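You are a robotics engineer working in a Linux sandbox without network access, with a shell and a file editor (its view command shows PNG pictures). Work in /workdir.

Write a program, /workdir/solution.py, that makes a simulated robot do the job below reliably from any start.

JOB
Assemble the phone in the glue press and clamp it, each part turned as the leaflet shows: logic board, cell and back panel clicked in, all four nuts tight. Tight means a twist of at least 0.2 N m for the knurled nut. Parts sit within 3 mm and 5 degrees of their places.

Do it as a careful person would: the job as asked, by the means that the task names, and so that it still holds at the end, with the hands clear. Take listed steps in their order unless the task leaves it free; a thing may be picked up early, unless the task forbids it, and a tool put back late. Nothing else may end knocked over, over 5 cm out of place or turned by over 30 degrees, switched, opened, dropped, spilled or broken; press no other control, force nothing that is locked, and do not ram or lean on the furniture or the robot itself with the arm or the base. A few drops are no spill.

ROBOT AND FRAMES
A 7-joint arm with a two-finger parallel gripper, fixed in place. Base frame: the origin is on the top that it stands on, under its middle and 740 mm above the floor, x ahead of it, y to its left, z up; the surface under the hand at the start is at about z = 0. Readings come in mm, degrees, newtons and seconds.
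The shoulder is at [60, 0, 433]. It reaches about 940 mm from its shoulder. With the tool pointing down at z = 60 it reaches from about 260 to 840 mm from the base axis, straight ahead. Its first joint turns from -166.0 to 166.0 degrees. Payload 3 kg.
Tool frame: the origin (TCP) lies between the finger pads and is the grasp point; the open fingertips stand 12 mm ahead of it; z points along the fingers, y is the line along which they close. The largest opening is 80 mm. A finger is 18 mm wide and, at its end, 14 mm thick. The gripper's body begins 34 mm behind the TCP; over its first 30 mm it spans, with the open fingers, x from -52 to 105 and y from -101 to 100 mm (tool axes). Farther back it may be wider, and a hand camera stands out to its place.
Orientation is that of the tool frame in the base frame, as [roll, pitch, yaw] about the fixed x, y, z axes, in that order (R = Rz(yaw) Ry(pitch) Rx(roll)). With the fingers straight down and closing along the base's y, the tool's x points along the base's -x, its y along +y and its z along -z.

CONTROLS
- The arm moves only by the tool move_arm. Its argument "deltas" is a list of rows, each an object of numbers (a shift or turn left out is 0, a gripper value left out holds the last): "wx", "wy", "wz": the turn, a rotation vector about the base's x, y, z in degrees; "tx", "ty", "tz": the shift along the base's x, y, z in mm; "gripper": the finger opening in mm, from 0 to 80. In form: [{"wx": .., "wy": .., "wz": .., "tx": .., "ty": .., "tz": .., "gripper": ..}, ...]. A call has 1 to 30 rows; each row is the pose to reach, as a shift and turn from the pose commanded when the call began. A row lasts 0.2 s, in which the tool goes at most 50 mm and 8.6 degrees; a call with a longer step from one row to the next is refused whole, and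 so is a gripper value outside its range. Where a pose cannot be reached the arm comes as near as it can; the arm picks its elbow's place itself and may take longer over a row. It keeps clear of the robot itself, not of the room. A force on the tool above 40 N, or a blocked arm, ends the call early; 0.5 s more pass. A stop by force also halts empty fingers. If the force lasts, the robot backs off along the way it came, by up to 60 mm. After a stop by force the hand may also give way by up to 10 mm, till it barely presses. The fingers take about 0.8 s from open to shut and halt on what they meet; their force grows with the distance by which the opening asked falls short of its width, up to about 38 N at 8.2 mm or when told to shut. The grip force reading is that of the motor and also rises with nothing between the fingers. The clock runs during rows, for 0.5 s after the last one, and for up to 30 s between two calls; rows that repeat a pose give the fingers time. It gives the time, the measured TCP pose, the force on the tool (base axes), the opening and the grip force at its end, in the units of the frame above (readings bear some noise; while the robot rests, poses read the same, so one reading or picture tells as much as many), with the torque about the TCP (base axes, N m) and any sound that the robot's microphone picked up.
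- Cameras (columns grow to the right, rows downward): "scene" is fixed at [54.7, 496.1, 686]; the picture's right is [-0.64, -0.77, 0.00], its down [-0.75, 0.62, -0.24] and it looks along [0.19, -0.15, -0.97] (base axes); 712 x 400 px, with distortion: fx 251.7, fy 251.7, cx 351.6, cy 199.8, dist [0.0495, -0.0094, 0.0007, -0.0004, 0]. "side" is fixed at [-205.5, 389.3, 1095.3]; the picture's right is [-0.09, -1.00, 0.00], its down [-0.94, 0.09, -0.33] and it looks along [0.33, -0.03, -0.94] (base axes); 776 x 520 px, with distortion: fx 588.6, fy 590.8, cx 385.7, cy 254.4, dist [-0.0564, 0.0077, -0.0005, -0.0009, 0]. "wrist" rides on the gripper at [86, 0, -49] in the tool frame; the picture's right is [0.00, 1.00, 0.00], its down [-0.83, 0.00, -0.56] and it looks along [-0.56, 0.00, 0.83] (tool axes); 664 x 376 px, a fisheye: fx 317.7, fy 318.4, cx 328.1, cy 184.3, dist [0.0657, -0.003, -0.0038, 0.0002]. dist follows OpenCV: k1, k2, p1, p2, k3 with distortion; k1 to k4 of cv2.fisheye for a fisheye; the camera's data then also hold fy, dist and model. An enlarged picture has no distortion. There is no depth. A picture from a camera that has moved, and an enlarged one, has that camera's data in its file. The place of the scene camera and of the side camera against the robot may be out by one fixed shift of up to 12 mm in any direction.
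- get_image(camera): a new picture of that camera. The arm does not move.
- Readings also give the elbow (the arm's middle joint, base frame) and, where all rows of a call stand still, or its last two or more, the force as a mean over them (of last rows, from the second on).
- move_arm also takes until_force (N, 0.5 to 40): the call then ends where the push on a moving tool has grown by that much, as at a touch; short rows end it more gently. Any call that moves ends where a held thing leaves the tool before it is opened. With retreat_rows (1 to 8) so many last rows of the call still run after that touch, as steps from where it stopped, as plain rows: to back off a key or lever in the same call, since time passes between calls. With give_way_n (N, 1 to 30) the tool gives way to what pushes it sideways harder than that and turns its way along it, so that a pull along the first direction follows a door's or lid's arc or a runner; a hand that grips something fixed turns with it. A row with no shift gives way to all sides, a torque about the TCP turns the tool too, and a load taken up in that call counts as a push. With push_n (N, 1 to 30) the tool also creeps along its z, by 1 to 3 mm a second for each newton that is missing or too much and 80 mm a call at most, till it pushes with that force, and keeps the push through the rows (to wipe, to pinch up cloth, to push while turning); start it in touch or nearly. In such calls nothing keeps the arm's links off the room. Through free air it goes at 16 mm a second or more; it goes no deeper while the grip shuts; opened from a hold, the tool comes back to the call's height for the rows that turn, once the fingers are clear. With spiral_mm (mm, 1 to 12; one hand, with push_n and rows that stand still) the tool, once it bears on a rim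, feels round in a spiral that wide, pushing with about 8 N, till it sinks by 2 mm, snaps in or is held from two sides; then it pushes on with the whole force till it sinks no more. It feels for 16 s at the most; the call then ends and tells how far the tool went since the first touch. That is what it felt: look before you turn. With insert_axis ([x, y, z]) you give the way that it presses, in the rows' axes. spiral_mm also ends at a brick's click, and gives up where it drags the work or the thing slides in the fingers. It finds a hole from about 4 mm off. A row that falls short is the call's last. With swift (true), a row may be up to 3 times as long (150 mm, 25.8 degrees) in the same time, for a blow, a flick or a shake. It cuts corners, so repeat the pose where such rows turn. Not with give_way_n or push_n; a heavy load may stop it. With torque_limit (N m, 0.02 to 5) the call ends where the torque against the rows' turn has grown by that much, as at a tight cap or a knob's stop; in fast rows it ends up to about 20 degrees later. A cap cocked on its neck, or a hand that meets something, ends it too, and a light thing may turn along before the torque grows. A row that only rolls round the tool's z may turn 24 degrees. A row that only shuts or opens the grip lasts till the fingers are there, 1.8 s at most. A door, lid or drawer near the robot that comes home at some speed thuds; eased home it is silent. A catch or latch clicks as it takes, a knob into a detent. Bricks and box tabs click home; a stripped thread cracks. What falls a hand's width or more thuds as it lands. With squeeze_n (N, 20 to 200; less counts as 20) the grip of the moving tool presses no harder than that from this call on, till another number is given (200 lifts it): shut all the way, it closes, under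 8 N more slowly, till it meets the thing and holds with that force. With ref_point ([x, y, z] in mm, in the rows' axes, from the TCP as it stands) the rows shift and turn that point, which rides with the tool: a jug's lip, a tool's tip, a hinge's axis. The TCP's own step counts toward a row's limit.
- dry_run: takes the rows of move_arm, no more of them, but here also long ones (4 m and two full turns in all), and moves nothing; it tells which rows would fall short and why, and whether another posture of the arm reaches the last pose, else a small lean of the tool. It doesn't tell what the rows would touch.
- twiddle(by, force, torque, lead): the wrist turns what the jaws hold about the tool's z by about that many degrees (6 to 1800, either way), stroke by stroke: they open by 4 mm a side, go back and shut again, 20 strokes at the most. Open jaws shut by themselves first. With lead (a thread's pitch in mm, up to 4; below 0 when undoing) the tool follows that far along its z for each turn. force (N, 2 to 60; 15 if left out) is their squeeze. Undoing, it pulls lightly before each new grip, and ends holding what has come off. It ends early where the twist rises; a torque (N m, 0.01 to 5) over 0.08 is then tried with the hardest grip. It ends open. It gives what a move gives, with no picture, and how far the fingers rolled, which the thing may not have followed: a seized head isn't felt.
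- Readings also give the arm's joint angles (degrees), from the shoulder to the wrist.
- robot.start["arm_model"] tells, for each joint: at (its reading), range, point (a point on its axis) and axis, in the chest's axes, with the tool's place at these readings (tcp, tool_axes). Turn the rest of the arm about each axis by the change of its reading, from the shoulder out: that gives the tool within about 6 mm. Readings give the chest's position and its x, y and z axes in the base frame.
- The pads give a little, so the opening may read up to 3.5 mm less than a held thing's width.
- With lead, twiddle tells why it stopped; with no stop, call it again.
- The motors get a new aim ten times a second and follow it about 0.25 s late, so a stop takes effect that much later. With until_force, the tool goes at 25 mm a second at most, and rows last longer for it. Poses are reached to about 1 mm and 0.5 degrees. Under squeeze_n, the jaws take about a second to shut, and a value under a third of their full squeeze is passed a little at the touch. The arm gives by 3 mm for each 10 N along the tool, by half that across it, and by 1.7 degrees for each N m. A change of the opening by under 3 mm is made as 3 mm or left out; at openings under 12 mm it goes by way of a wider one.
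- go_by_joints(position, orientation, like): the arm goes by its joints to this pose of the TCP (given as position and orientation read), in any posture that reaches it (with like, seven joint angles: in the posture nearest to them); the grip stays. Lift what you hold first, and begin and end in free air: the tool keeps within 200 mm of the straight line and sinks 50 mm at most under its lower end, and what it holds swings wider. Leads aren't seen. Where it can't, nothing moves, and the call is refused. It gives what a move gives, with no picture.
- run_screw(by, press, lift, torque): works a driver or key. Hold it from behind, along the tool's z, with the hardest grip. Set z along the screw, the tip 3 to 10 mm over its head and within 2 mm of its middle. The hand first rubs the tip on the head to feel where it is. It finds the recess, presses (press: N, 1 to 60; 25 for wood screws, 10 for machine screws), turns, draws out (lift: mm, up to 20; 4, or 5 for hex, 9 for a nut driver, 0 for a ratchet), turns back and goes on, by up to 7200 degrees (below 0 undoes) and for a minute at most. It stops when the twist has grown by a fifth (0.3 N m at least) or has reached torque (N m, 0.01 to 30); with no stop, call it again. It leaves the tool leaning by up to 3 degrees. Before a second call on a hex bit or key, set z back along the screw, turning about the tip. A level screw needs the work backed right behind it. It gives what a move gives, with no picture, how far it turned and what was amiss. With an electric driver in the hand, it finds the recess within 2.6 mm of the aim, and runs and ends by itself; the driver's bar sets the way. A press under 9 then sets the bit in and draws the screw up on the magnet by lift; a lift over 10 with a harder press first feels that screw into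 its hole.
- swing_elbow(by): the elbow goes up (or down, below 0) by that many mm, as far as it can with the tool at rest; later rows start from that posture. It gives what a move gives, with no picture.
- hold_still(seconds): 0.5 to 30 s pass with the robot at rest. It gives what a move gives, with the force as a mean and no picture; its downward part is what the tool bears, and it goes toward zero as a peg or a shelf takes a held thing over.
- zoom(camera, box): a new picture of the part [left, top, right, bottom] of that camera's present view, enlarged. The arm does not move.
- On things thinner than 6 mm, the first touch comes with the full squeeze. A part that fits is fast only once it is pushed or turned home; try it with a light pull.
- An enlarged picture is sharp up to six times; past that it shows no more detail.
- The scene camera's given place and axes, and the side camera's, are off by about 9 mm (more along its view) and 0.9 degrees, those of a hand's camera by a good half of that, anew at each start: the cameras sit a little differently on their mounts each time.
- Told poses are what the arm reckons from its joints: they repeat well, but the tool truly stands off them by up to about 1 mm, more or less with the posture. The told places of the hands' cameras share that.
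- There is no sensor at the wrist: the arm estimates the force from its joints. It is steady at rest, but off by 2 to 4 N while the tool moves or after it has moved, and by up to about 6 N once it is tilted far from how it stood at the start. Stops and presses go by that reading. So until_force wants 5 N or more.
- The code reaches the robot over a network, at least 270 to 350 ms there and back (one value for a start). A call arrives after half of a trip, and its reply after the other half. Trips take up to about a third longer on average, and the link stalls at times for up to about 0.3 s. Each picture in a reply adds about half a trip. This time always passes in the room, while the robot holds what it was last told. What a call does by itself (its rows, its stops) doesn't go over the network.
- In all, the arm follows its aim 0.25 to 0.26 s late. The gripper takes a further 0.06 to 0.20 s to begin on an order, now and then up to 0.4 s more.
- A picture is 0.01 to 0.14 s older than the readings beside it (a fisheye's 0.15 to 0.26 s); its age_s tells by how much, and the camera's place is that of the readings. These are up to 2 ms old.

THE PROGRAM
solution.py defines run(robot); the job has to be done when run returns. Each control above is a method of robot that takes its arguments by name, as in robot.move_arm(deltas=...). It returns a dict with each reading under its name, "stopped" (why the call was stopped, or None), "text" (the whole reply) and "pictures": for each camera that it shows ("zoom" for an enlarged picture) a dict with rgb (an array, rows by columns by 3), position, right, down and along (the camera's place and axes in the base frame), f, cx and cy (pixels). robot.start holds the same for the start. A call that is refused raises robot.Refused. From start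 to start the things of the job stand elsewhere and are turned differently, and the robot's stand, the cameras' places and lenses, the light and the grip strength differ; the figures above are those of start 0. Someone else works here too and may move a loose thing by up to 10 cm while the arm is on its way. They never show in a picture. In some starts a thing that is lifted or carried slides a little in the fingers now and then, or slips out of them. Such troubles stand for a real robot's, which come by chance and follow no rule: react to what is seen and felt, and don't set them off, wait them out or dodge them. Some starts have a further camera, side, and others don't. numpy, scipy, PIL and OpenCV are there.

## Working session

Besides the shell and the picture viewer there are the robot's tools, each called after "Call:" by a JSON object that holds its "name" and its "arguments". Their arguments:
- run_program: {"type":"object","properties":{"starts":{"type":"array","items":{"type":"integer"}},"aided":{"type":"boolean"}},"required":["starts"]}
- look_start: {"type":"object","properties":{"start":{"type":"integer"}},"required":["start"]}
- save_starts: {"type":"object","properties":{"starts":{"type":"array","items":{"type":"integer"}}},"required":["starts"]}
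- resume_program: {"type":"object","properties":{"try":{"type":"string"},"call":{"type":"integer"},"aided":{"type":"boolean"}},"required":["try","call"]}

Start 0 reads:
time: 0.0
position: [375.5, 307.8, 271.1]
orientation: [-180.0, 0.0, -180.0]
ft_force: [0.0, 0.0, 0.0]
wrist_torque: [0.0, 0.0, 0.0]
finger_gap: 80.1
grasp_force: 0.0
joint angles: [43.2, -2.1, 1.1, 148.4, 0.1, 33.6, 44.2]
elbow: [111.0, 49.9, 752.1]
chest position: [0.0, -0.1, 432.9]
chest axes: [[1.0, 0.0, 0.0], [0.0, 1.0, 0.0], [0.0, 0.0, 1.0]]
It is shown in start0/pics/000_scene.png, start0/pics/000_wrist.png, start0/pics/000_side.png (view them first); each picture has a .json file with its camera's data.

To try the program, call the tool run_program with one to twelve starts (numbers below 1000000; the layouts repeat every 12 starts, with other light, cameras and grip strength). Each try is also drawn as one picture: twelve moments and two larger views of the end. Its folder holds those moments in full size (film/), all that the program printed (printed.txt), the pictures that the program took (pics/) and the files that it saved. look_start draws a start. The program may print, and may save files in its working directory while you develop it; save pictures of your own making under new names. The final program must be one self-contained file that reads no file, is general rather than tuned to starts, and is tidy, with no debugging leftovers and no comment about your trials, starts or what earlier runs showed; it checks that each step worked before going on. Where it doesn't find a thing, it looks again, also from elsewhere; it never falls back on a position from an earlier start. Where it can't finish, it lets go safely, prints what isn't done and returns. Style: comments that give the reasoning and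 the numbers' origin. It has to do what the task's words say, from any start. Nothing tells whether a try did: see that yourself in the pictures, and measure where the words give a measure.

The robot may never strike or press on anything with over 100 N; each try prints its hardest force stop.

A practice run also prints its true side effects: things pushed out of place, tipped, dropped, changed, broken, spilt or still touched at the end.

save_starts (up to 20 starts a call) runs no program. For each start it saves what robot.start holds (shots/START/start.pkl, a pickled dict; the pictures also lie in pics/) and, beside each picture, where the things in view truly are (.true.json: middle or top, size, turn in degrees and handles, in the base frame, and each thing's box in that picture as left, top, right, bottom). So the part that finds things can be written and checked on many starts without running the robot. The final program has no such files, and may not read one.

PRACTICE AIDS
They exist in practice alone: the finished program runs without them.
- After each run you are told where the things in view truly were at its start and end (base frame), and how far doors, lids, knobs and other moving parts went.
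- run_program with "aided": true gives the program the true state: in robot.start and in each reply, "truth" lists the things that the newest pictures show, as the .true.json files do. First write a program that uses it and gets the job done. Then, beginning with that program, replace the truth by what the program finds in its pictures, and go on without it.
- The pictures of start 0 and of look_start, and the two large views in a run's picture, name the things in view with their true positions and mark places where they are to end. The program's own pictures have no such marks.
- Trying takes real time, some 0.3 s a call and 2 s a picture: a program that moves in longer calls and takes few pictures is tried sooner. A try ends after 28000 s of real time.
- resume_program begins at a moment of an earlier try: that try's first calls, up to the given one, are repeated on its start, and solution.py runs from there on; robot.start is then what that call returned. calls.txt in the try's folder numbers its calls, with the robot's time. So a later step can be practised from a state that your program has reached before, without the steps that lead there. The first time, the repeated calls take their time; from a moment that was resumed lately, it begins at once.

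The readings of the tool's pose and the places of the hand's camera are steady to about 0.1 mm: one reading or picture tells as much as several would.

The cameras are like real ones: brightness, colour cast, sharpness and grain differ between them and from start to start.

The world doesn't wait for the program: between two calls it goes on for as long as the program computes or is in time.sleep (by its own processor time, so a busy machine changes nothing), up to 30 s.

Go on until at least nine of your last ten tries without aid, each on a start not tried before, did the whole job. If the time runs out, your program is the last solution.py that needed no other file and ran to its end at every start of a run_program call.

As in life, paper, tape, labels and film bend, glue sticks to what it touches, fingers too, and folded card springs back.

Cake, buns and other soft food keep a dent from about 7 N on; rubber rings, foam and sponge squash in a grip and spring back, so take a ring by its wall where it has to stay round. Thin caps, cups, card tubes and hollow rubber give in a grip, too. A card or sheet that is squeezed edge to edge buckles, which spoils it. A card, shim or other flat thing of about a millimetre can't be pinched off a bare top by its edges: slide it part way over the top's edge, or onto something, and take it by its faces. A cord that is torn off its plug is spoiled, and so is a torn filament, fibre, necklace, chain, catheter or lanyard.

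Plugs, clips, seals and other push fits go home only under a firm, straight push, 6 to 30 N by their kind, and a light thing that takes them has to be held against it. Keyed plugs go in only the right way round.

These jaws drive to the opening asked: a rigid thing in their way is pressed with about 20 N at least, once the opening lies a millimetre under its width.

```bash
cd /workdir; ls -laR . | head -50; cat start0/pics/*.json; nproc; free -g; python3 -c "import cv2, numpy, scipy; print(cv2.__version__, numpy.__version__, scipy.__version__)"
```

```text
.:
total 16
drwxr-xr-x  4 agent agent 4096 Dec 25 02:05 .
drwxr-xr-x 22 root  root  4096 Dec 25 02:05 ..
drwxr-xr-x  2 agent agent 4096 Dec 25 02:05 pics
drwxr-xr-x  3 agent agent 4096 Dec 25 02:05 start0

./pics:
total 8
drwxr-xr-x 2 agent agent 4096 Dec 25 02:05 .
drwxr-xr-x 4 agent agent 4096 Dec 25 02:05 ..

./start0:
total 12
drwxr-xr-x 3 agent agent 4096 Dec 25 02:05 .
drwxr-xr-x 4 agent agent 4096 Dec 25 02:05 ..
drwxr-xr-x 2 agent agent 4096 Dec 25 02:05 pics

./start0/pics:
total 1360
drwxr-xr-x 2 agent agent   4096 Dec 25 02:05 .
drwxr-xr-x 3 agent agent   4096 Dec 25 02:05 ..
-rw-r--r-- 1 agent agent    274 Jan  1  1970 000_scene.json
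-rw-r--r-- 1 agent agent 426298 Jan  1  1970 000_scene.png
-rw-r--r-- 1 agent agent    278 Jan  1  1970 000_side.json
-rw-r--r-- 1 agent agent 653776 Jan  1  1970 000_side.png
-rw-r--r-- 1 agent agent    268 Jan  1  1970 000_wrist.json
-rw-r--r-- 1 agent agent 283745 Jan  1  1970 000_wrist.png
{"position": [54.7, 496.1, 686.0], "right": [-0.6355, -0.7721, 0.0], "down": [-0.7489, 0.6163, -0.2436], "along": [0.1881, -0.1548, -0.9699], "f": 251.7, "cx": 351.6, "cy": 199.8, "fy": 251.7, "dist": [0.0495, -0.0094, 0.0007, -0.0004, 0], "model": "radial", "age_s": 0.042}{"position": [-205.5, 389.3, 1095.3], "right": [-0.0947, -0.9955, 0.0], "down": [-0.9381, 0.0893, -0.3346], "along": [0.3331, -0.0317, -0.9423], "f": 588.6, "cx": 385.7, "cy": 254.4, "fy": 590.8, "dist": [-0.0564, 0.0077, -0.0005, -0.0009, 0], "model": "radial", "age_s": 0.023}{"position": [289.5, 307.4, 319.8], "right": [-0.0016, 1.0, 0.0007], "down": [0.8271, 0.0009, 0.5622], "along": [0.5622, 0.0015, -0.8271], "f": 317.7, "cx": 328.1, "cy": 184.3, "fy": 318.4, "dist": [0.0657, -0.003, -0.0038, 0.0002], "model": "fisheye", "age_s": 0.223}2
               total        used        free      shared  buff/cache   available
Mem:               3           0           3           0           0           3
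Swap:              0           0           0
4.12.0 2.3.5 1.16.1
```

View /workdir/start0/pics/000_scene.png

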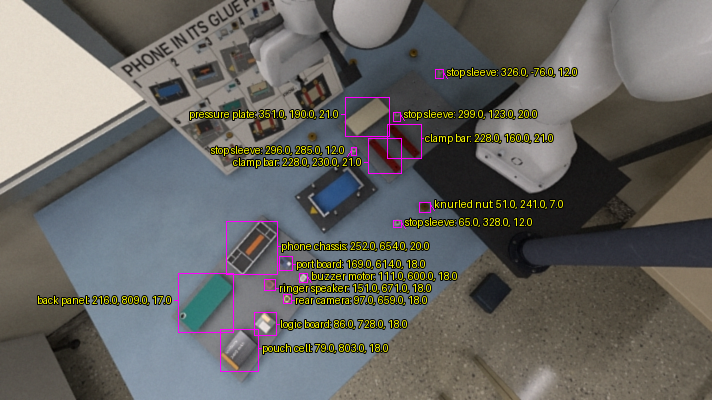

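View /workdir/start0/pics/000_wrist.png

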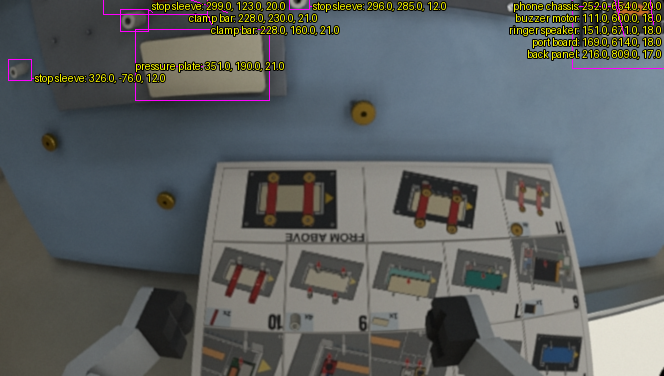

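View /workdir/start0/pics/000_side.png

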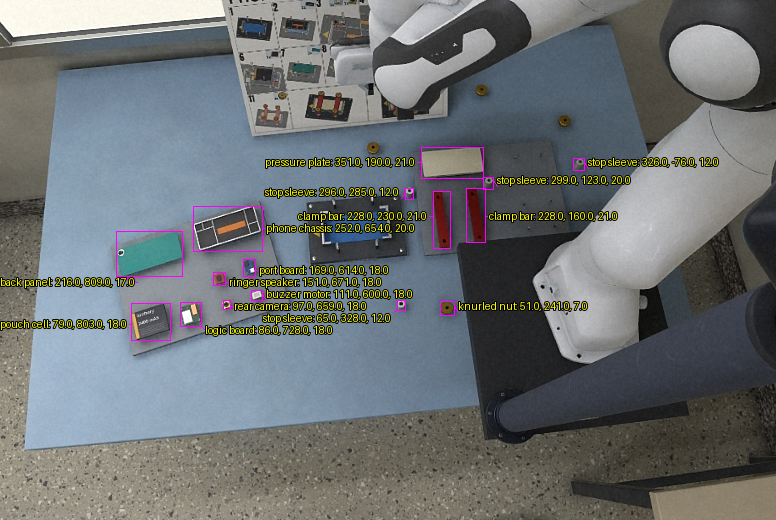

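Call:
{"name": "save_starts", "arguments": {"starts": [0,1,2,3,4,5,6,7,8,9,10,11]}}

```text
shots/0: start.pkl, pics/000_scene.true.json, pics/000_wrist.true.json, pics/000_side.true.json
shots/1: start.pkl, pics/000_scene.true.json, pics/000_wrist.true.json, pics/000_side.true.json
shots/2: start.pkl, pics/000_scene.true.json, pics/000_wrist.true.json, pics/000_side.true.json
shots/3: start.pkl, pics/000_scene.true.json, pics/000_wrist.true.json, pics/000_side.true.json
shots/4: start.pkl, pics/000_scene.true.json, pics/000_wrist.true.json, pics/000_side.true.json
shots/5: start.pkl, pics/000_scene.true.json, pics/000_wrist.true.json, pics/000_side.true.json
shots/6: start.pkl, pics/000_scene.true.json, pics/000_wrist.true.json, pics/000_side.true.json
shots/7: start.pkl, pics/000_scene.true.json, pics/000_wrist.true.json, pics/000_side.true.json
shots/8: start.pkl, pics/000_scene.true.json, pics/000_wrist.true.json, pics/000_side.true.json
shots/9: start.pkl, pics/000_scene.true.json, pics/000_wrist.true.json, pics/000_side.true.json
shots/10: start.pkl, pics/000_scene.true.json, pics/000_wrist.true.json, pics/000_side.true.json
shots/11: start.pkl, pics/000_scene.true.json, pics/000_wrist.true.json, pics/000_side.true.json
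```

```bash
cd /workdir; ls -R shots | head -40; for f in shots/0/pics/*.true.json; do echo $f; cat $f; echo; done
```

```text
shots:
0
1
10
11
2
3
4
5
6
7
8
9

shots/0:
pics
start.pkl

shots/0/pics:
000_scene.json
000_scene.png
000_scene.true.json
000_side.json
000_side.png
000_side.true.json
000_wrist.json
000_wrist.png
000_wrist.true.json

shots/1:
pics
start.pkl

shots/1/pics:
000_scene.json
000_scene.png
000_scene.true.json
000_side.json
000_side.png
000_side.true.json
shots/0/pics/000_scene.true.json
{"time_s": 0.0, "things": [{"name": "phone chassis", "centre": [252.0, 654.0, 20.0], "size": [124.0, 58.0, 8.0], "yaw": -77.0, "tilt": 0, "foot_top_z": [16.0, 24.0], "box": [226, 221, 277, 274]}, {"name": "rear camera", "centre": [97.0, 659.0, 18.0], "size": [13.0, 13.0, 5.0], "yaw": -77.0, "tilt": 0, "foot_top_z": [16.0, 21.0], "box": [283, 294, 291, 303]}, {"name": "buzzer motor", "centre": [111.0, 600.0, 18.0], "size": [17.0, 13.0, 4.0], "yaw": -77.0, "tilt": 0, "foot_top_z": [16.0, 20.0], "box": [299, 273, 307, 282]}, {"name": "ringer speaker", "centre": [151.0, 671.0, 18.0], "size": [17.0, 20.0, 5.0], "yaw": -77.0, "tilt": 0, "foot_top_z": [16.0, 21.0], "box": [264, 279, 275, 290]}, {"name": "port board", "centre": [169.0, 614.0, 18.0], "size": [17.0, 30.0, 4.0], "yaw": -77.0, "tilt": 0, "foot_top_z": [16.0, 20.0], "box": [279, 256, 292, 270]}, {"name": "pressure plate", "centre": [351.0, 190.0, 21.0], "size": [123.0, 57.0, 10.0], "yaw": -90.0, "tilt": 0, "foot_top_z": [16.0, 26.0], "box": [345, 97, 389, 136]}, {"name": "clamp bar", "centre": [228.0, 230.0, 21.0], "size": [20.0, 118.0, 10.0], "yaw": -90.0, "tilt": 0, "foot_top_z": [16.0, 26.0], "box": [368, 138, 401, 173]}, {"name": "clamp bar", "centre": [228.0, 160.0, 21.0], "size": [20.0, 118.0, 10.0], "yaw":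 -90.0, "tilt": 0, "foot_top_z": [16.0, 26.0], "box": [387, 124, 421, 158]}, {"name": "stop sleeve", "centre": [326.0, -76.0, 12.0], "size": [15.0, 15.0, 23.0], "yaw": 137.0, "tilt": 0, "foot_top_z": [0.0, 23.0], "box": [435, 69, 443, 78]}, {"name": "stop sleeve", "centre": [296.0, 285.0, 12.0], "size": [15.0, 15.0, 23.0], "yaw": 148.0, "tilt": 0, "foot_top_z": [0.0, 23.0], "box": [351, 147, 356, 155]}, {"name": "stop sleeve", "centre": [299.0, 123.0, 20.0], "size": [15.0, 15.0, 23.0], "yaw": 136.0, "tilt": 0, "foot_top_z": [8.0, 31.0], "box": [393, 112, 400, 121]}, {"name": "stop sleeve", "centre": [65.0, 328.0, 12.0], "size": [15.0, 15.0, 23.0], "yaw": 145.0, "tilt": 0, "foot_top_z": [0.0, 23.0], "box": [393, 220, 401, 227]}, {"name": "logic board", "centre": [86.0, 728.0, 18.0], "size": [33.0, 37.0, 4.0], "yaw": -77.0, "tilt": 0, "foot_top_z": [16.0, 20.0], "box": [254, 312, 276, 335]}, {"name": "pouch cell", "centre": [79.0, 803.0, 18.0], "size": [63.0, 53.0, 5.0], "yaw": -77.0, "tilt": 0, "foot_top_z": [16.0, 21.0], "box": [220, 329, 258, 371]}, {"name": "back panel", "centre": [216.0, 809.0, 17.0], "size": [124.0, 58.0, 2.0], "yaw": -77.0, "tilt": 0, "foot_top_z": [16.0, 18.0], "box": [178, 273, 233, 332]}, {"name": "knurled nut", "centre": [51.0, 241.0, 7.0], "size": [26.0, 26.0, 13.0], "yaw": 12.0, "tilt": 0, "foot_top_z": [0.0, 13.0], "box": [419, 202, 430, 212]}]}
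shots/0/pics/000_side.true.json
{"time_s": 0.0, "things": [{"name": "phone chassis", "centre": [252.0, 654.0, 20.0], "size": [124.0, 58.0, 8.0], "yaw": -77.0, "tilt": 0, "foot_top_z": [16.0, 24.0], "box": [193, 206, 262, 251]}, {"name": "rear camera", "centre": [97.0, 659.0, 18.0], "size": [13.0, 13.0, 5.0], "yaw": -77.0, "tilt": 0, "foot_top_z": [16.0, 21.0], "box": [223, 300, 230, 309]}, {"name": "buzzer motor", "centre": [111.0, 600.0, 18.0], "size": [17.0, 13.0, 4.0], "yaw": -77.0, "tilt": 0, "foot_top_z": [16.0, 20.0], "box": [251, 290, 262, 300]}, {"name": "ringer speaker", "centre": [151.0, 671.0, 18.0], "size": [17.0, 20.0, 5.0], "yaw": -77.0, "tilt": 0, "foot_top_z": [16.0, 21.0], "box": [213, 272, 225, 285]}, {"name": "port board", "centre": [169.0, 614.0, 18.0], "size": [17.0, 30.0, 4.0], "yaw": -77.0, "tilt": 0, "foot_top_z": [16.0, 20.0], "box": [243, 259, 255, 276]}, {"name": "pressure plate", "centre": [351.0, 190.0, 21.0], "size": [123.0, 57.0, 10.0], "yaw": -90.0, "tilt": 0, "foot_top_z": [16.0, 26.0], "box": [421, 147, 483, 178]}, {"name": "clamp bar", "centre": [228.0, 230.0, 21.0], "size": [20.0, 118.0, 10.0], "yaw": -90.0, "tilt": 0, "foot_top_z": [16.0, 26.0], "box": [433, 191, 450, 248]}, {"name": "clamp bar", "centre": [228.0, 160.0, 21.0], "size": [20.0, 118.0, 10.0], "yaw": -90.0, "tilt": 0, "foot_top_z": [16.0, 26.0], "box": [466, 188, 485, 242]}, {"name": "stop sleeve", "centre": [326.0, -76.0, 12.0], "size": [15.0, 15.0, 23.0], "yaw": 137.0, "tilt": 0, "foot_top_z": [0.0, 23.0], "box": [573, 158, 584, 170]}, {"name": "stop sleeve", "centre": [296.0, 285.0, 12.0], "size": [15.0, 15.0, 23.0], "yaw": 148.0, "tilt": 0, "foot_top_z": [0.0, 23.0], "box": [405, 188, 413, 199]}, {"name": "stop sleeve", "centre": [299.0, 123.0, 20.0], "size": [15.0, 15.0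, 23.0], "yaw": 136.0, "tilt": 0, "foot_top_z": [8.0, 31.0], "box": [483, 177, 493, 189]}, {"name": "stop sleeve", "centre": [65.0, 328.0, 12.0], "size": [15.0, 15.0, 23.0], "yaw": 145.0, "tilt": 0, "foot_top_z": [0.0, 23.0], "box": [397, 300, 405, 310]}, {"name": "logic board", "centre": [86.0, 728.0, 18.0], "size": [33.0, 37.0, 4.0], "yaw": -77.0, "tilt": 0, "foot_top_z": [16.0, 20.0], "box": [180, 302, 201, 326]}, {"name": "pouch cell", "centre": [79.0, 803.0, 18.0], "size": [63.0, 53.0, 5.0], "yaw": -77.0, "tilt": 0, "foot_top_z": [16.0, 21.0], "box": [131, 303, 170, 340]}, {"name": "back panel", "centre": [216.0, 809.0, 17.0], "size": [124.0, 58.0, 2.0], "yaw": -77.0, "tilt": 0, "foot_top_z": [16.0, 18.0], "box": [116, 231, 182, 276]}, {"name": "knurled nut", "centre": [51.0, 241.0, 7.0], "size": [26.0, 26.0, 13.0], "yaw": 12.0, "tilt": 0, "foot_top_z": [0.0, 13.0], "box": [440, 301, 454, 315]}]}
shots/0/pics/000_wrist.true.json
{"time_s": 0.0, "things": [{"name": "phone chassis", "centre": [252.0, 654.0, 20.0], "size": [124.0, 58.0, 8.0], "yaw": -77.0, "tilt": 0, "foot_top_z": [16.0, 24.0], "box": [572, -57, 694, 68]}, {"name": "rear camera", "centre": [97.0, 659.0, 18.0], "size": [13.0, 13.0, 5.0], "yaw": -77.0, "tilt": 0, "foot_top_z": [16.0, 21.0]}, {"name": "buzzer motor", "centre": [111.0, 600.0, 18.0], "size": [17.0, 13.0, 4.0], "yaw": -77.0, "tilt": 0, "foot_top_z": [16.0, 20.0], "box": [605, -136, 633, -112]}, {"name": "ringer speaker", "centre": [151.0, 671.0, 18.0], "size": [17.0, 20.0, 5.0], "yaw": -77.0, "tilt": 0, "foot_top_z": [16.0, 21.0], "box": [642, -87, 665, -56]}, {"name": "port board", "centre": [169.0, 614.0, 18.0], "size": [17.0, 30.0, 4.0], "yaw": -77.0, "tilt": 0, "foot_top_z": [16.0, 20.0], "box": [602, -100, 646, -46]}, {"name": "pressure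 plate", "centre": [351.0, 190.0, 21.0], "size": [123.0, 57.0, 10.0], "yaw": -90.0, "tilt": 0, "foot_top_z": [16.0, 26.0], "box": [135, 29, 269, 100]}, {"name": "clamp bar", "centre": [228.0, 230.0, 21.0], "size": [20.0, 118.0, 10.0], "yaw": -90.0, "tilt": 0, "foot_top_z": [16.0, 26.0], "box": [189, -144, 266, -1]}, {"name": "clamp bar", "centre": [228.0, 160.0, 21.0], "size": [20.0, 118.0, 10.0], "yaw": -90.0, "tilt": 0, "foot_top_z": [16.0, 26.0], "box": [103, -136, 207, 14]}, {"name": "stop sleeve", "centre": [326.0, -76.0, 12.0], "size": [15.0, 15.0, 23.0], "yaw": 137.0, "tilt": 0, "foot_top_z": [0.0, 23.0], "box": [8, 59, 31, 80]}, {"name": "stop sleeve", "centre": [296.0, 285.0, 12.0], "size": [15.0, 15.0, 23.0], "yaw": 148.0, "tilt": 0, "foot_top_z": [0.0, 23.0], "box": [289, -9, 309, 9]}, {"name": "stop sleeve", "centre": [299.0, 123.0, 20.0], "size": [15.0, 15.0, 23.0], "yaw": 136.0, "tilt": 0, "foot_top_z": [8.0, 31.0], "box": [120, 9, 148, 31]}, {"name": "stop sleeve", "centre": [65.0, 328.0, 12.0], "size": [15.0, 15.0, 23.0], "yaw": 145.0, "tilt": 0, "foot_top_z": [0.0, 23.0]}, {"name": "logic board", "centre": [86.0, 728.0, 18.0], "size": [33.0, 37.0, 4.0], "yaw": -77.0, "tilt": 0, "foot_top_z": [16.0, 20.0]}, {"name": "pouch cell", "centre": [79.0, 803.0, 18.0], "size": [63.0, 53.0, 5.0], "yaw": -77.0, "tilt": 0, "foot_top_z": [16.0, 21.0]}, {"name": "back panel", "centre": [216.0, 809.0, 17.0], "size": [124.0, 58.0, 2.0], "yaw": -77.0, "tilt": 0, "foot_top_z": [16.0, 18.0], "box": [668, -14, 698, 42]}, {"name": "knurled nut", "centre": [51.0, 241.0, 7.0], "size": [26.0, 26.0, 13.0], "yaw": 12.0, "tilt": 0, "foot_top_z": [0.0, 13.0]}]}
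```

```bash
cd /workdir; python3 -c "
import pickle, json, numpy as np, cv2
for s in range(12):
    d=pickle.load(open(f'shots/{s}/start.pkl','rb'))
    if s==0:
        for k,v in d.items():
            if k!='pictures': print(k,v)
        for k,v in d['pictures'].items():
            print(k,{a:(b if a!='rgb' else b.shape) for a,b in v.items()})
    print(s,d['position'],d['orientation'],{k:(v['rgb'].shape,v['position'],v['f']) for k,v in d['pictures'].items()})
    seen={}
    for c in d['pictures']:
        for t in json.load(open(f'shots/{s}/pics/000_{c}.true.json'))['things']:
            seen[(t['name'],tuple(t['centre']))]=t
    for k,t in sorted(seen.items()): print('    ',t['name'],t['centre'],t['size'],t['yaw'],t['foot_top_z'], {a:b for a,b in t.items() if a not in ('name','centre','size','yaw','foot_top_z','box','tilt')})
"

```

```text
stopped None
text time: 0.0
position: [375.5, 307.8, 271.1]
orientation: [-180.0, 0.0, -180.0]
ft_force: [0.0, 0.0, 0.0]
wrist_torque: [0.0, 0.0, 0.0]
finger_gap: 80.1
grasp_force: 0.0
joint angles: [43.2, -2.1, 1.1, 148.4, 0.1, 33.6, 44.2]
elbow: [111.0, 49.9, 752.1]
chest position: [0.0, -0.1, 432.9]
chest axes: [[1.0, 0.0, 0.0], [0.0, 1.0, 0.0], [0.0, 0.0, 1.0]]
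time 0.0
position [375.5, 307.8, 271.1]
orientation [-180.0, 0.0, -180.0]
ft_force [0.0, 0.0, 0.0]
wrist_torque [0.0, 0.0, 0.0]
finger_gap 80.1
grasp_force 0.0
joint angles [43.2, -2.1, 1.1, 148.4, 0.1, 33.6, 44.2]
elbow [111.0, 49.9, 752.1]
chest position [0.0, -0.1, 432.9]
chest axes [[1.0, 0.0, 0.0], [0.0, 1.0, 0.0], [0.0, 0.0, 1.0]]
arm_model {'at': [43.21, -2.1, 1.11, 148.4, 0.07, 33.65, 44.24], 'range': [[-164.0, 164.0], [-99.0, 99.0], [-164.0, 164.0], [6.0, 174.0], [-164.0, 164.0], [-33.0, 179.0], [-209.0, 119.0]], 'point': [[60.0, 0.0, 0.0], [60.0, 0.0, 0.0], [51.5, -7.9, 315.8], [110.5, 49.7, 318.9], [312.2, 246.3, 45.2], [312.2, 246.3, 45.2], [375.3, 307.8, -61.8]], 'axis': [[0.0, 0.0, 1.0], [-0.6846, 0.7289, 0.0], [-0.0268, -0.0251, 0.9993], [-0.6986, 0.7155, -0.0007], [0.3974, 0.3872, -0.8319], [-0.6978, 0.7163, 0.0], [0.0006, 0.0007, -1.0]], 'slides': [False, False, False, False, False, False, False], 'tcp': [375.4, 307.8, -161.8], 'tool_axes': [[-1.0, -0.0002, -0.0006], [-0.0002, 1.0, 0.0007], [0.0006, 0.0007, -1.0]]}
scene {'position': array([ 54.7, 496.1, 686. ]), 'right': array([-0.6355, -0.7721,  0.    ]), 'down': array([-0.7489,  0.6163, -0.2436]), 'along': array([ 0.1881, -0.1548, -0.9699]), 'f': 251.7, 'cx': 351.6, 'cy': 199.8, 'fy': 251.7, 'dist': array([ 0.0495, -0.0094,  0.0007, -0.0004,  0.    ]), 'model': 'radial', 'age_s': 0.042, 'rgb': (400, 712, 3)}
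wrist {'position': array([289.5, 307.4, 319.8]), 'right': array([-1.6e-03,  1.0e+00,  7.0e-04]), 'down': array([0.8271, 0.0009, 0.5622]), 'along': array([ 0.5622,  0.0015, -0.8271]), 'f': 317.7, 'cx': 328.1, 'cy': 184.3, 'fy': 318.4, 'dist': array([ 0.0657, -0.003 , -0.0038,  0.0002]), 'model': 'fisheye', 'age_s': 0.223, 'rgb': (376, 664, 3)}
side {'position': array([-205.5,  389.3, 1095.3]), 'right': array([-0.0947, -0.9955,  0.    ]), 'down': array([-0.9381,  0.0893, -0.3346]), 'along': array([ 0.3331, -0.0317, -0.9423]), 'f': 588.6, 'cx': 385.7, 'cy': 254.4, 'fy': 590.8, 'dist': array([-0.0564,  0.0077, -0.0005, -0.0009,  0.    ]), 'model': 'radial', 'age_s': 0.023, 'rgb': (520, 776, 3)}
0 [375.5, 307.8, 271.1] [-180.0, 0.0, -180.0] {'scene': ((400, 712, 3), array([ 54.7, 496.1, 686. ]), 251.7), 'wrist': ((376, 664, 3), array([289.5, 307.4, 319.8]), 317.7), 'side': ((520, 776, 3), array([-205.5,  389.3, 1095.3]), 588.6)}
     back panel [216.0, 809.0, 17.0] [124.0, 58.0, 2.0] -77.0 [16.0, 18.0] {}
     buzzer motor [111.0, 600.0, 18.0] [17.0, 13.0, 4.0] -77.0 [16.0, 20.0] {}
     clamp bar [228.0, 160.0, 21.0] [20.0, 118.0, 10.0] -90.0 [16.0, 26.0] {}
     clamp bar [228.0, 230.0, 21.0] [20.0, 118.0, 10.0] -90.0 [16.0, 26.0] {}
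     knurled nut [51.0, 241.0, 7.0] [26.0, 26.0, 13.0] 12.0 [0.0, 13.0] {}
     logic board [86.0, 728.0, 18.0] [33.0, 37.0, 4.0] -77.0 [16.0, 20.0] {}
     phone chassis [252.0, 654.0, 20.0] [124.0, 58.0, 8.0] -77.0 [16.0, 24.0] {}
     port board [169.0, 614.0, 18.0] [17.0, 30.0, 4.0] -77.0 [16.0, 20.0] {}
     pouch cell [79.0, 803.0, 18.0] [63.0, 53.0, 5.0] -77.0 [16.0, 21.0] {}
     pressure plate [351.0, 190.0, 21.0] [123.0, 57.0, 10.0] -90.0 [16.0, 26.0] {}
     rear camera [97.0, 659.0, 18.0] [13.0, 13.0, 5.0] -77.0 [16.0, 21.0] {}
     ringer speaker [151.0, 671.0, 18.0] [17.0, 20.0, 5.0] -77.0 [16.0, 21.0] {}
     stop sleeve [65.0, 328.0, 12.0] [15.0, 15.0, 23.0] 145.0 [0.0, 23.0] {}
     stop sleeve [296.0, 285.0, 12.0] [15.0, 15.0, 23.0] 148.0 [0.0, 23.0] {}
     stop sleeve [299.0, 123.0, 20.0] [15.0, 15.0, 23.0] 136.0 [8.0, 31.0] {}
     stop sleeve [326.0, -76.0, 12.0] [15.0, 15.0, 23.0] 137.0 [0.0, 23.0] {}
1 [469.9, -269.1, 290.2] [-180.0, 0.0, -179.9] {'scene': ((400, 712, 3), array([224.7, 630.8, 695.1]), 300.7), 'wrist': ((376, 664, 3), array([ 384.3, -269.6,  338.6]), 317.7), 'side': ((520, 776, 3), array([ 197. ,  267.5, 1134.5]), 643.7)}
     back panel [801.0, 331.0, 17.0] [124.0, 58.0, 2.0] -138.0 [16.0, 18.0] {}
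     buzzer motor [567.0, 323.0, 18.0] [17.0, 13.0, 4.0] -138.0 [16.0, 20.0] {}
     clamp bar [274.0, -48.0, 21.0] [20.0, 118.0, 10.0] -135.0 [16.0, 26.0] {}
     clamp bar [324.0, 2.0, 21.0] [20.0, 118.0, 10.0] -135.0 [16.0, 26.0] {}
     knurled nut [374.0, 216.0, 7.0] [26.0, 26.0, 13.0] 47.0 [0.0, 13.0] {}
     logic board [667.0, 406.0, 18.0] [33.0, 37.0, 4.0] -138.0 [16.0, 20.0] {}
     phone chassis [682.0, 224.0, 20.0] [124.0, 58.0, 8.0] -138.0 [16.0, 24.0] {}
     port board [607.0, 278.0, 18.0] [17.0, 30.0, 4.0] -138.0 [16.0, 20.0] {}
     pouch cell [729.0, 448.0, 18.0] [63.0, 53.0, 5.0] -138.0 [16.0, 21.0] {}
     pressure plate [383.0, -114.0, 21.0] [123.0, 57.0, 10.0] -135.0 [16.0, 26.0] {}
     rear camera [611.0, 363.0, 18.0] [13.0, 13.0, 5.0] -138.0 [16.0, 21.0] {}
     ringer speaker [648.0, 322.0, 18.0] [17.0, 20.0, 5.0] -138.0 [16.0, 21.0] {}
     stop sleeve [225.0, -216.0, 20.0] [15.0, 15.0, 23.0] 83.0 [8.0, 31.0] {}
     stop sleeve [308.0, -391.0, 12.0] [15.0, 15.0, 23.0] -63.0 [0.0, 23.0] {}
     stop sleeve [324.0, -354.0, 12.0] [15.0, 15.0, 23.0] 73.0 [0.0, 23.0] {}
     stop sleeve [509.0, -56.0, 12.0] [15.0, 15.0, 23.0] 39.0 [0.0, 23.0] {}
2 [517.7, 213.3, 325.4] [180.0, 0.0, 180.0] {'scene': ((400, 712, 3), array([ 402.4, -491.3,  527. ]), 207.2), 'wrist': ((376, 664, 3), array([431.8, 213.6, 373.9]), 317.7), 'side': ((520, 776, 3), array([ 518.8,  146. , 1068.9]), 664.7)}
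     back panel [811.0, -301.0, 17.0] [124.0, 58.0, 2.0] -174.0 [16.0, 18.0] {}
     buzzer motor [616.0, -171.0, 18.0] [17.0, 13.0, 4.0] -174.0 [16.0, 20.0] {}
     clamp bar [210.0, -228.0, 21.0] [20.0, 118.0, 10.0] 180.0 [16.0, 26.0] {}
     clamp bar [280.0, -228.0, 21.0] [20.0, 118.0, 10.0] 180.0 [16.0, 26.0] {}
     knurled nut [211.0, -423.0, 7.0] [26.0, 26.0, 13.0] 32.0 [0.0, 13.0] {}
     logic board [745.0, -162.0, 18.0] [33.0, 37.0, 4.0] -174.0 [16.0, 20.0] {}
     phone chassis [652.0, -318.0, 20.0] [124.0, 58.0, 8.0] -174.0 [16.0, 24.0] {}
     port board [622.0, -231.0, 18.0] [17.0, 30.0, 4.0] -174.0 [16.0, 20.0] {}
     pouch cell [821.0, -164.0, 18.0] [63.0, 53.0, 5.0] -174.0 [16.0, 21.0] {}
     pressure plate [240.0, -351.0, 21.0] [123.0, 57.0, 10.0] 180.0 [16.0, 26.0] {}
     rear camera [675.0, -165.0, 18.0] [13.0, 13.0, 5.0] -174.0 [16.0, 21.0] {}
     ringer speaker [681.0, -219.0, 18.0] [17.0, 20.0, 5.0] -174.0 [16.0, 21.0] {}
     stop sleeve [113.0, -368.0, 20.0] [15.0, 15.0, 23.0] 128.0 [8.0, 31.0] {}
     stop sleeve [193.0, -539.0, 12.0] [15.0, 15.0, 23.0] -15.0 [0.0, 23.0] {}
     stop sleeve [384.0, -80.0, 12.0] [15.0, 15.0, 23.0] 74.0 [0.0, 23.0] {}
     stop sleeve [391.0, -130.0, 12.0] [15.0, 15.0, 23.0] 85.0 [0.0, 23.0] {}
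3 [397.5, 370.4, 365.9] [179.9, 0.0, -179.9] {'scene': ((400, 712, 3), array([ 224.5, -484.3,  691.5]), 263.4), 'wrist': ((376, 664, 3), array([311.5, 370.7, 414.3]), 317.7), 'side': ((520, 776, 3), array([ 720.8,   84.4, 1115.1]), 615.8)}
     back panel [750.0, 374.0, 17.0] [124.0, 58.0, 2.0] -146.0 [16.0, 18.0] {}
     buzzer motor [517.0, 400.0, 18.0] [17.0, 13.0, 4.0] -146.0 [16.0, 20.0] {}
     clamp bar [274.0, -48.0, 21.0] [20.0, 118.0, 10.0] -135.0 [16.0, 26.0] {}
     clamp bar [324.0, 1.0, 21.0] [20.0, 118.0, 10.0] -135.0 [16.0, 26.0] {}
     knurled nut [158.0, -316.0, 7.0] [26.0, 26.0, 13.0] 125.0 [0.0, 13.0] {}
     logic board [628.0, 467.0, 18.0] [33.0, 37.0, 4.0] -146.0 [16.0, 20.0] {}
     phone chassis [616.0, 286.0, 20.0] [124.0, 58.0, 8.0] -146.0 [16.0, 24.0] {}
     port board [550.0, 350.0, 18.0] [17.0, 30.0, 4.0] -146.0 [16.0, 20.0] {}
     pouch cell [696.0, 500.0, 18.0] [63.0, 53.0, 5.0] -146.0 [16.0, 21.0] {}
     pressure plate [383.0, -114.0, 21.0] [123.0, 57.0, 10.0] -135.0 [16.0, 26.0] {}
     rear camera [567.0, 433.0, 18.0] [13.0, 13.0, 5.0] -146.0 [16.0, 21.0] {}
     ringer speaker [597.0, 387.0, 18.0] [17.0, 20.0, 5.0] -146.0 [16.0, 21.0] {}
     stop sleeve [221.0, -69.0, 20.0] [15.0, 15.0, 23.0] 25.0 [8.0, 31.0] {}
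     stop sleeve [349.0, 204.0, 12.0] [15.0, 15.0, 23.0] -115.0 [0.0, 23.0] {}
     stop sleeve [415.0, -351.0, 12.0] [15.0, 15.0, 23.0] 114.0 [0.0, 23.0] {}
     stop sleeve [516.0, -71.0, 12.0] [15.0, 15.0, 23.0] 146.0 [0.0, 23.0] {}
4 [430.4, -309.8, 276.7] [179.9, -0.1, 179.9] {'scene': ((400, 712, 3), array([  60.5, -491.9,  529.1]), 230.5), 'wrist': ((376, 664, 3), array([ 344.5, -310.3,  325.4]), 317.7), 'side': ((520, 776, 3), array([ 371.5,  193.5, 1055.2]), 631.7)}
     back panel [806.0, -284.0, 17.0] [124.0, 58.0, 2.0] -159.0 [16.0, 18.0] {}
     buzzer motor [585.0, -207.0, 18.0] [17.0, 13.0, 4.0] -159.0 [16.0, 20.0] {}
     clamp bar [132.0, -225.0, 21.0] [20.0, 118.0, 10.0] 180.0 [16.0, 26.0] {}
     clamp bar [202.0, -226.0, 21.0] [20.0, 118.0, 10.0] 180.0 [16.0, 26.0] {}
     knurled nut [213.0, -74.0, 7.0] [26.0, 26.0, 13.0] 2.0 [0.0, 13.0] {}
     logic board [708.0, -166.0, 18.0] [33.0, 37.0, 4.0] -159.0 [16.0, 20.0] {}
     phone chassis [657.0, -341.0, 20.0] [124.0, 58.0, 8.0] -159.0 [16.0, 24.0] {}
     port board [606.0, -263.0, 18.0] [17.0, 30.0, 4.0] -159.0 [16.0, 20.0] {}
     pouch cell [782.0, -149.0, 18.0] [63.0, 53.0, 5.0] -159.0 [16.0, 21.0] {}
     pressure plate [161.0, -348.0, 21.0] [123.0, 57.0, 10.0] 180.0 [16.0, 26.0] {}
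     rear camera [641.0, -186.0, 18.0] [13.0, 13.0, 5.0] -159.0 [16.0, 21.0] {}
     ringer speaker [660.0, -237.0, 18.0] [17.0, 20.0, 5.0] -159.0 [16.0, 21.0] {}
     stop sleeve [169.0, -425.0, 12.0] [15.0, 15.0, 23.0] -84.0 [0.0, 23.0] {}
     stop sleeve [274.0, -124.0, 12.0] [15.0, 15.0, 23.0] 56.0 [0.0, 23.0] {}
     stop sleeve [342.0, -418.0, 12.0] [15.0, 15.0, 23.0] -36.0 [0.0, 23.0] {}
     stop sleeve [413.0, -364.0, 12.0] [15.0, 15.0, 23.0] -153.0 [0.0, 23.0] {}
5 [475.4, 97.6, 323.7] [180.0, 0.0, 180.0] {'scene': ((400, 712, 3), array([ 212.4, -485.3,  691.6]), 268.8), 'wrist': ((376, 664, 3), array([390.6,  97.6, 370.7]), 317.7), 'side': ((520, 776, 3), array([404.2, 797.8, 928.1]), 664.8)}
     back panel [789.0, 392.0, 17.0] [124.0, 58.0, 2.0] -114.0 [16.0, 18.0] {}
     buzzer motor [578.0, 289.0, 18.0] [17.0, 13.0, 4.0] -114.0 [16.0, 20.0] {}
     clamp bar [279.0, -48.0, 21.0] [20.0, 118.0, 10.0] -136.0 [16.0, 26.0] {}
     clamp bar [329.0, 0.0, 21.0] [20.0, 118.0, 10.0] -136.0 [16.0, 26.0] {}
     knurled nut [239.0, 136.0, 7.0] [26.0, 26.0, 13.0] -165.0 [0.0, 13.0] {}
     logic board [636.0, 405.0, 18.0] [33.0, 37.0, 4.0] -114.0 [16.0, 20.0] {}
     phone chassis [723.0, 246.0, 20.0] [124.0, 58.0, 8.0] -114.0 [16.0, 24.0] {}
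     port board [633.0, 264.0, 18.0] [17.0, 30.0, 4.0] -114.0 [16.0, 20.0] {}
     pouch cell [676.0, 470.0, 18.0] [63.0, 53.0, 5.0] -114.0 [16.0, 21.0] {}
     pressure plate [386.0, -116.0, 21.0] [123.0, 57.0, 10.0] -136.0 [16.0, 26.0] {}
     rear camera [603.0, 344.0, 18.0] [13.0, 13.0, 5.0] -114.0 [16.0, 21.0] {}
     ringer speaker [653.0, 321.0, 18.0] [17.0, 20.0, 5.0] -114.0 [16.0, 21.0] {}
     stop sleeve [165.0, 48.0, 12.0] [15.0, 15.0, 23.0] -55.0 [0.0, 23.0] {}
     stop sleeve [269.0, -84.0, 20.0] [15.0, 15.0, 23.0] 42.0 [8.0, 31.0] {}
     stop sleeve [289.0, -141.0, 20.0] [15.0, 15.0, 23.0] -154.0 [8.0, 31.0] {}
     stop sleeve [396.0, -222.0, 12.0] [15.0, 15.0, 23.0] 25.0 [0.0, 23.0] {}
6 [349.6, 390.4, 299.7] [180.0, 0.0, -179.9] {'scene': ((400, 712, 3), array([  60.7, -634.9,  693.6]), 322.6), 'wrist': ((376, 664, 3), array([263.7, 390.8, 348.3]), 317.7), 'side': ((520, 776, 3), array([ 667.7,  -28.7, 1102.1]), 664.8)}
     back panel [781.0, 365.0, 17.0] [124.0, 58.0, 2.0] -111.0 [16.0, 18.0] {}
     buzzer motor [576.0, 252.0, 18.0] [17.0, 13.0, 4.0] -111.0 [16.0, 20.0] {}
     clamp bar [269.0, -35.0, 21.0] [20.0, 118.0, 10.0] -133.0 [16.0, 26.0] {}
     clamp bar [317.0, 16.0, 21.0] [20.0, 118.0, 10.0] -133.0 [16.0, 26.0] {}
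     knurled nut [282.0, -206.0, 15.0] [26.0, 26.0, 13.0] 157.0 [7.0, 24.0] {}
     logic board [628.0, 371.0, 18.0] [33.0, 37.0, 4.0] -111.0 [16.0, 20.0] {}
     phone chassis [723.0, 216.0, 20.0] [124.0, 58.0, 8.0] -111.0 [16.0, 24.0] {}
     port board [632.0, 230.0, 18.0] [17.0, 30.0, 4.0] -111.0 [16.0, 20.0] {}
     pouch cell [664.0, 437.0, 18.0] [63.0, 53.0, 5.0] -111.0 [16.0, 21.0] {}
     pressure plate [380.0, -97.0, 21.0] [123.0, 57.0, 10.0] -133.0 [16.0, 26.0] {}
     rear camera [598.0, 307.0, 18.0] [13.0, 13.0, 5.0] -111.0 [16.0, 21.0] {}
     ringer speaker [649.0, 287.0, 18.0] [17.0, 20.0, 5.0] -111.0 [16.0, 21.0] {}
     stop sleeve [167.0, -271.0, 12.0] [15.0, 15.0, 23.0] -39.0 [0.0, 23.0] {}
     stop sleeve [444.0, -171.0, 12.0] [15.0, 15.0, 23.0] -44.0 [0.0, 23.0] {}
     stop sleeve [476.0, -5.0, 12.0] [15.0, 15.0, 23.0] -92.0 [0.0, 23.0] {}
     stop sleeve [494.0, -50.0, 12.0] [15.0, 15.0, 23.0] -67.0 [0.0, 23.0] {}
7 [272.6, -355.6, 333.4] [-180.0, 0.0, -180.0] {'scene': ((400, 712, 3), array([  60. , -497.2,  527.5]), 207.2), 'wrist': ((376, 664, 3), array([ 186.8, -355.7,  382. ]), 317.7), 'side': ((520, 776, 3), array([ -55.8, -966.1,  731.4]), 529.1)}
     back panel [378.0, 203.0, 17.0] [124.0, 58.0, 2.0] -93.0 [16.0, 18.0] {}
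     buzzer motor [218.0, 32.0, 18.0] [17.0, 13.0, 4.0] -93.0 [16.0, 20.0] {}
     clamp bar [129.0, -458.0, 21.0] [20.0, 118.0, 10.0] -105.0 [16.0, 26.0] {}
     clamp bar [147.0, -390.0, 21.0] [20.0, 118.0, 10.0] -105.0 [16.0, 26.0] {}
     knurled nut [418.0, -705.0, 7.0] [26.0, 26.0, 13.0] -102.0 [0.0, 13.0] {}
     logic board [230.0, 161.0, 18.0] [33.0, 37.0, 4.0] -93.0 [16.0, 20.0] {}
     phone chassis [369.0, 43.0, 20.0] [124.0, 58.0, 8.0] -93.0 [16.0, 24.0] {}
     port board [278.0, 28.0, 18.0] [17.0, 30.0, 4.0] -93.0 [16.0, 20.0] {}
     pouch cell [245.0, 236.0, 18.0] [63.0, 53.0, 5.0] -93.0 [16.0, 21.0] {}
     pressure plate [256.0, -460.0, 21.0] [123.0, 57.0, 10.0] -105.0 [16.0, 26.0] {}
     rear camera [221.0, 92.0, 18.0] [13.0, 13.0, 5.0] -93.0 [16.0, 21.0] {}
     ringer speaker [276.0, 89.0, 18.0] [17.0, 20.0, 5.0] -93.0 [16.0, 21.0] {}
     stop sleeve [181.0, -434.0, 20.0] [15.0, 15.0, 23.0] 59.0 [8.0, 31.0] {}
     stop sleeve [328.0, -296.0, 12.0] [15.0, 15.0, 23.0] 104.0 [0.0, 23.0] {}
     stop sleeve [392.0, -244.0, 12.0] [15.0, 15.0, 23.0] 152.0 [0.0, 23.0] {}
     stop sleeve [412.0, -558.0, 12.0] [15.0, 15.0, 23.0] 34.0 [0.0, 23.0] {}
8 [484.6, -11.8, 269.7] [180.0, 0.0, 180.0] {'scene': ((400, 712, 3), array([ 218.3, -634.4,  530.8]), 245.6), 'wrist': ((376, 664, 3), array([398.5, -11.7, 318.3]), 317.7), 'side': ((520, 776, 3), array([  44. , -436.1, 1059.4]), 589.0)}
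     back panel [344.0, 276.0, 17.0] [124.0, 58.0, 2.0] -80.0 [16.0, 18.0] {}
     buzzer motor [226.0, 73.0, 18.0] [17.0, 13.0, 4.0] -80.0 [16.0, 20.0] {}
     clamp bar [116.0, -323.0, 21.0] [20.0, 118.0, 10.0] -95.0 [16.0, 26.0] {}
     clamp bar [122.0, -254.0, 21.0] [20.0, 118.0, 10.0] -95.0 [16.0, 26.0] {}
     knurled nut [318.0, -543.0, 7.0] [26.0, 26.0, 13.0] 177.0 [0.0, 13.0] {}
     logic board [210.0, 202.0, 18.0] [33.0, 37.0, 4.0] -80.0 [16.0, 20.0] {}
     phone chassis [371.0, 118.0, 20.0] [124.0, 58.0, 8.0] -80.0 [16.0, 24.0] {}
     port board [285.0, 83.0, 18.0] [17.0, 30.0, 4.0] -80.0 [16.0, 20.0] {}
     pouch cell [207.0, 278.0, 18.0] [63.0, 53.0, 5.0] -80.0 [16.0, 21.0] {}
     pressure plate [241.0, -304.0, 21.0] [123.0, 57.0, 10.0] -95.0 [16.0, 26.0] {}
     rear camera [216.0, 133.0, 18.0] [13.0, 13.0, 5.0] -80.0 [16.0, 21.0] {}
     ringer speaker [271.0, 142.0, 18.0] [17.0, 20.0, 5.0] -80.0 [16.0, 21.0] {}
     stop sleeve [239.0, -388.0, 20.0] [15.0, 15.0, 23.0] -140.0 [8.0, 31.0] {}
     stop sleeve [404.0, -514.0, 12.0] [15.0, 15.0, 23.0] -70.0 [0.0, 23.0] {}
     stop sleeve [412.0, -65.0, 12.0] [15.0, 15.0, 23.0] -33.0 [0.0, 23.0] {}
     stop sleeve [497.0, -519.0, 12.0] [15.0, 15.0, 23.0] 47.0 [0.0, 23.0] {}
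9 [464.0, -142.1, 305.5] [-179.9, 0.0, -180.0] {'scene': ((400, 712, 3), array([ 394.1, -492. ,  687.3]), 239.8), 'wrist': ((376, 664, 3), array([ 378.2, -142. ,  353.9]), 317.7), 'side': ((520, 776, 3), array([ 534.8, -361.3, 1170.2]), 639.6)}
     back panel [868.0, -229.0, 17.0] [124.0, 58.0, 2.0] -166.0 [16.0, 18.0] {}
     buzzer motor [658.0, -126.0, 18.0] [17.0, 13.0, 4.0] -166.0 [16.0, 20.0] {}
     clamp bar [210.0, -228.0, 21.0] [20.0, 118.0, 10.0] 180.0 [16.0, 26.0] {}
     clamp bar [280.0, -228.0, 21.0] [20.0, 118.0, 10.0] 180.0 [16.0, 26.0] {}
     knurled nut [18.0, -520.0, 7.0] [26.0, 26.0, 13.0] -76.0 [0.0, 13.0] {}
     logic board [785.0, -100.0, 18.0] [33.0, 37.0, 4.0] -166.0 [16.0, 20.0] {}
     phone chassis [713.0, -267.0, 20.0] [124.0, 58.0, 8.0] -166.0 [16.0, 24.0] {}
     port board [672.0, -184.0, 18.0] [17.0, 30.0, 4.0] -166.0 [16.0, 20.0] {}
     pouch cell [860.0, -92.0, 18.0] [63.0, 53.0, 5.0] -166.0 [16.0, 21.0] {}
     pressure plate [240.0, -351.0, 21.0] [123.0, 57.0, 10.0] 180.0 [16.0, 26.0] {}
     rear camera [716.0, -112.0, 18.0] [13.0, 13.0, 5.0] -166.0 [16.0, 21.0] {}
     ringer speaker [729.0, -165.0, 18.0] [17.0, 20.0, 5.0] -166.0 [16.0, 21.0] {}
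     stop sleeve [-36.0, -203.0, 12.0] [15.0, 15.0, 23.0] 164.0 [0.0, 23.0] {}
     stop sleeve [466.0, -385.0, 12.0] [15.0, 15.0, 23.0] -150.0 [0.0, 23.0] {}
     stop sleeve [495.0, -83.0, 12.0] [15.0, 15.0, 23.0] 56.0 [0.0, 23.0] {}
     stop sleeve [515.0, -350.0, 12.0] [15.0, 15.0, 23.0] -122.0 [0.0, 23.0] {}
10 [236.1, -371.6, 300.6] [180.0, 0.0, 179.9] {'scene': ((400, 712, 3), array([394.7, 476.8, 543.4]), 253.8), 'wrist': ((376, 664, 3), array([ 150.1, -371.3,  349.2]), 317.7), 'side': ((520, 776, 3), array([ 430.7,   52.4, 1139.6]), 664.8)}
     back panel [805.0, -270.0, 17.0] [124.0, 58.0, 2.0] 177.0 [16.0, 18.0] {}
     buzzer motor [633.0, -112.0, 18.0] [17.0, 13.0, 4.0] 177.0 [16.0, 20.0] {}
     clamp bar [174.0, -214.0, 21.0] [20.0, 118.0, 10.0] 178.0 [16.0, 26.0] {}
     clamp bar [244.0, -216.0, 21.0] [20.0, 118.0, 10.0] 178.0 [16.0, 26.0] {}
     knurled nut [295.0, -81.0, 7.0] [26.0, 26.0, 13.0] -39.0 [0.0, 13.0] {}
     logic board [762.0, -123.0, 18.0] [33.0, 37.0, 4.0] 177.0 [16.0, 20.0] {}
     phone chassis [646.0, -262.0, 20.0] [124.0, 58.0, 8.0] 177.0 [16.0, 24.0] {}
     port board [630.0, -171.0, 18.0] [17.0, 30.0, 4.0] 177.0 [16.0, 20.0] {}
     pouch cell [837.0, -136.0, 18.0] [63.0, 53.0, 5.0] 177.0 [16.0, 21.0] {}
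     pressure plate [200.0, -338.0, 21.0] [123.0, 57.0, 10.0] 178.0 [16.0, 26.0] {}
     rear camera [692.0, -114.0, 18.0] [13.0, 13.0, 5.0] 177.0 [16.0, 21.0] {}
     ringer speaker [690.0, -169.0, 18.0] [17.0, 20.0, 5.0] 177.0 [16.0, 21.0] {}
     stop sleeve [133.0, -195.0, 20.0] [15.0, 15.0, 23.0] 44.0 [8.0, 31.0] {}
     stop sleeve [337.0, -286.0, 12.0] [15.0, 15.0, 23.0] 37.0 [0.0, 23.0] {}
     stop sleeve [342.0, -329.0, 12.0] [15.0, 15.0, 23.0] 112.0 [0.0, 23.0] {}
     stop sleeve [379.0, -377.0, 12.0] [15.0, 15.0, 23.0] 62.0 [0.0, 23.0] {}
11 [499.8, 250.8, 294.0] [-179.9, -0.1, -179.9] {'scene': ((400, 712, 3), array([ 223. , -484.6,  690.9]), 276.8), 'wrist': ((376, 664, 3), array([414.5, 251.1, 342.6]), 317.7), 'side': ((520, 776, 3), array([ 710.3,   53.5, 1081.7]), 627.5)}
     back panel [721.0, 363.0, 17.0] [124.0, 58.0, 2.0] -135.0 [16.0, 18.0] {}
     buzzer motor [488.0, 342.0, 18.0] [17.0, 13.0, 4.0] -135.0 [16.0, 20.0] {}
     clamp bar [274.0, -48.0, 21.0] [20.0, 118.0, 10.0] -135.0 [16.0, 26.0] {}
     clamp bar [324.0, 2.0, 21.0] [20.0, 118.0, 10.0] -135.0 [16.0, 26.0] {}
     knurled nut [276.0, -290.0, 8.0] [26.0, 26.0, 13.0] -54.0 [-2.0, 18.0] {}
     logic board [583.0, 431.0, 18.0] [33.0, 37.0, 4.0] -135.0 [16.0, 20.0] {}
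     phone chassis [608.0, 250.0, 20.0] [124.0, 58.0, 8.0] -135.0 [16.0, 24.0] {}
     port board [530.0, 300.0, 18.0] [17.0, 30.0, 4.0] -135.0 [16.0, 20.0] {}
     pouch cell [643.0, 477.0, 18.0] [63.0, 53.0, 5.0] -135.0 [16.0, 21.0] {}
     pressure plate [383.0, -114.0, 21.0] [123.0, 57.0, 10.0] -135.0 [16.0, 26.0] {}
     rear camera [530.0, 385.0, 18.0] [13.0, 13.0, 5.0] -135.0 [16.0, 21.0] {}
     ringer speaker [569.0, 346.0, 18.0] [17.0, 20.0, 5.0] -135.0 [16.0, 21.0] {}
     stop sleeve [313.0, 144.0, 12.0] [15.0, 15.0, 23.0] -78.0 [0.0, 23.0] {}
     stop sleeve [315.0, 60.0, 20.0] [15.0, 15.0, 23.0] -103.0 [8.0, 31.0] {}
     stop sleeve [404.0, -166.0, 12.0] [15.0, 15.0, 23.0] 12.0 [0.0, 23.0] {}
     stop sleeve [523.0, 3.0, 12.0] [15.0, 15.0, 23.0] 21.0 [0.0, 23.0] {}
```

```bash
cd /workdir; mkdir -p v; python3 -c "
import pickle, json, numpy as np, cv2
for cam in ['scene','side','wrist']:
  for h in range(2):
    ims=[]
    for s in range(6*h,6*h+6):
        d=pickle.load(open(f'shots/{s}/start.pkl','rb'))
        im=d['pictures'][cam]['rgb'][:,:,::-1].copy() if cam in d['pictures'] else np.zeros((520,776,3),np.uint8)
        c=np.zeros((520 if cam=='side' else 420,780,3),np.uint8); im=im[:c.shape[0],:780]; c[:im.shape[0],:im.shape[1]]=im
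        cv2.putText(c,str(s),(5,25),0,1,(0,255,255),2)
        ims.append(c)
    cv2.imwrite(f'v/all_{cam}{h}.png',np.vstack([np.hstack(ims[i:i+2]) for i in (0,2,4)]))
"

```

```text
(no output)
```

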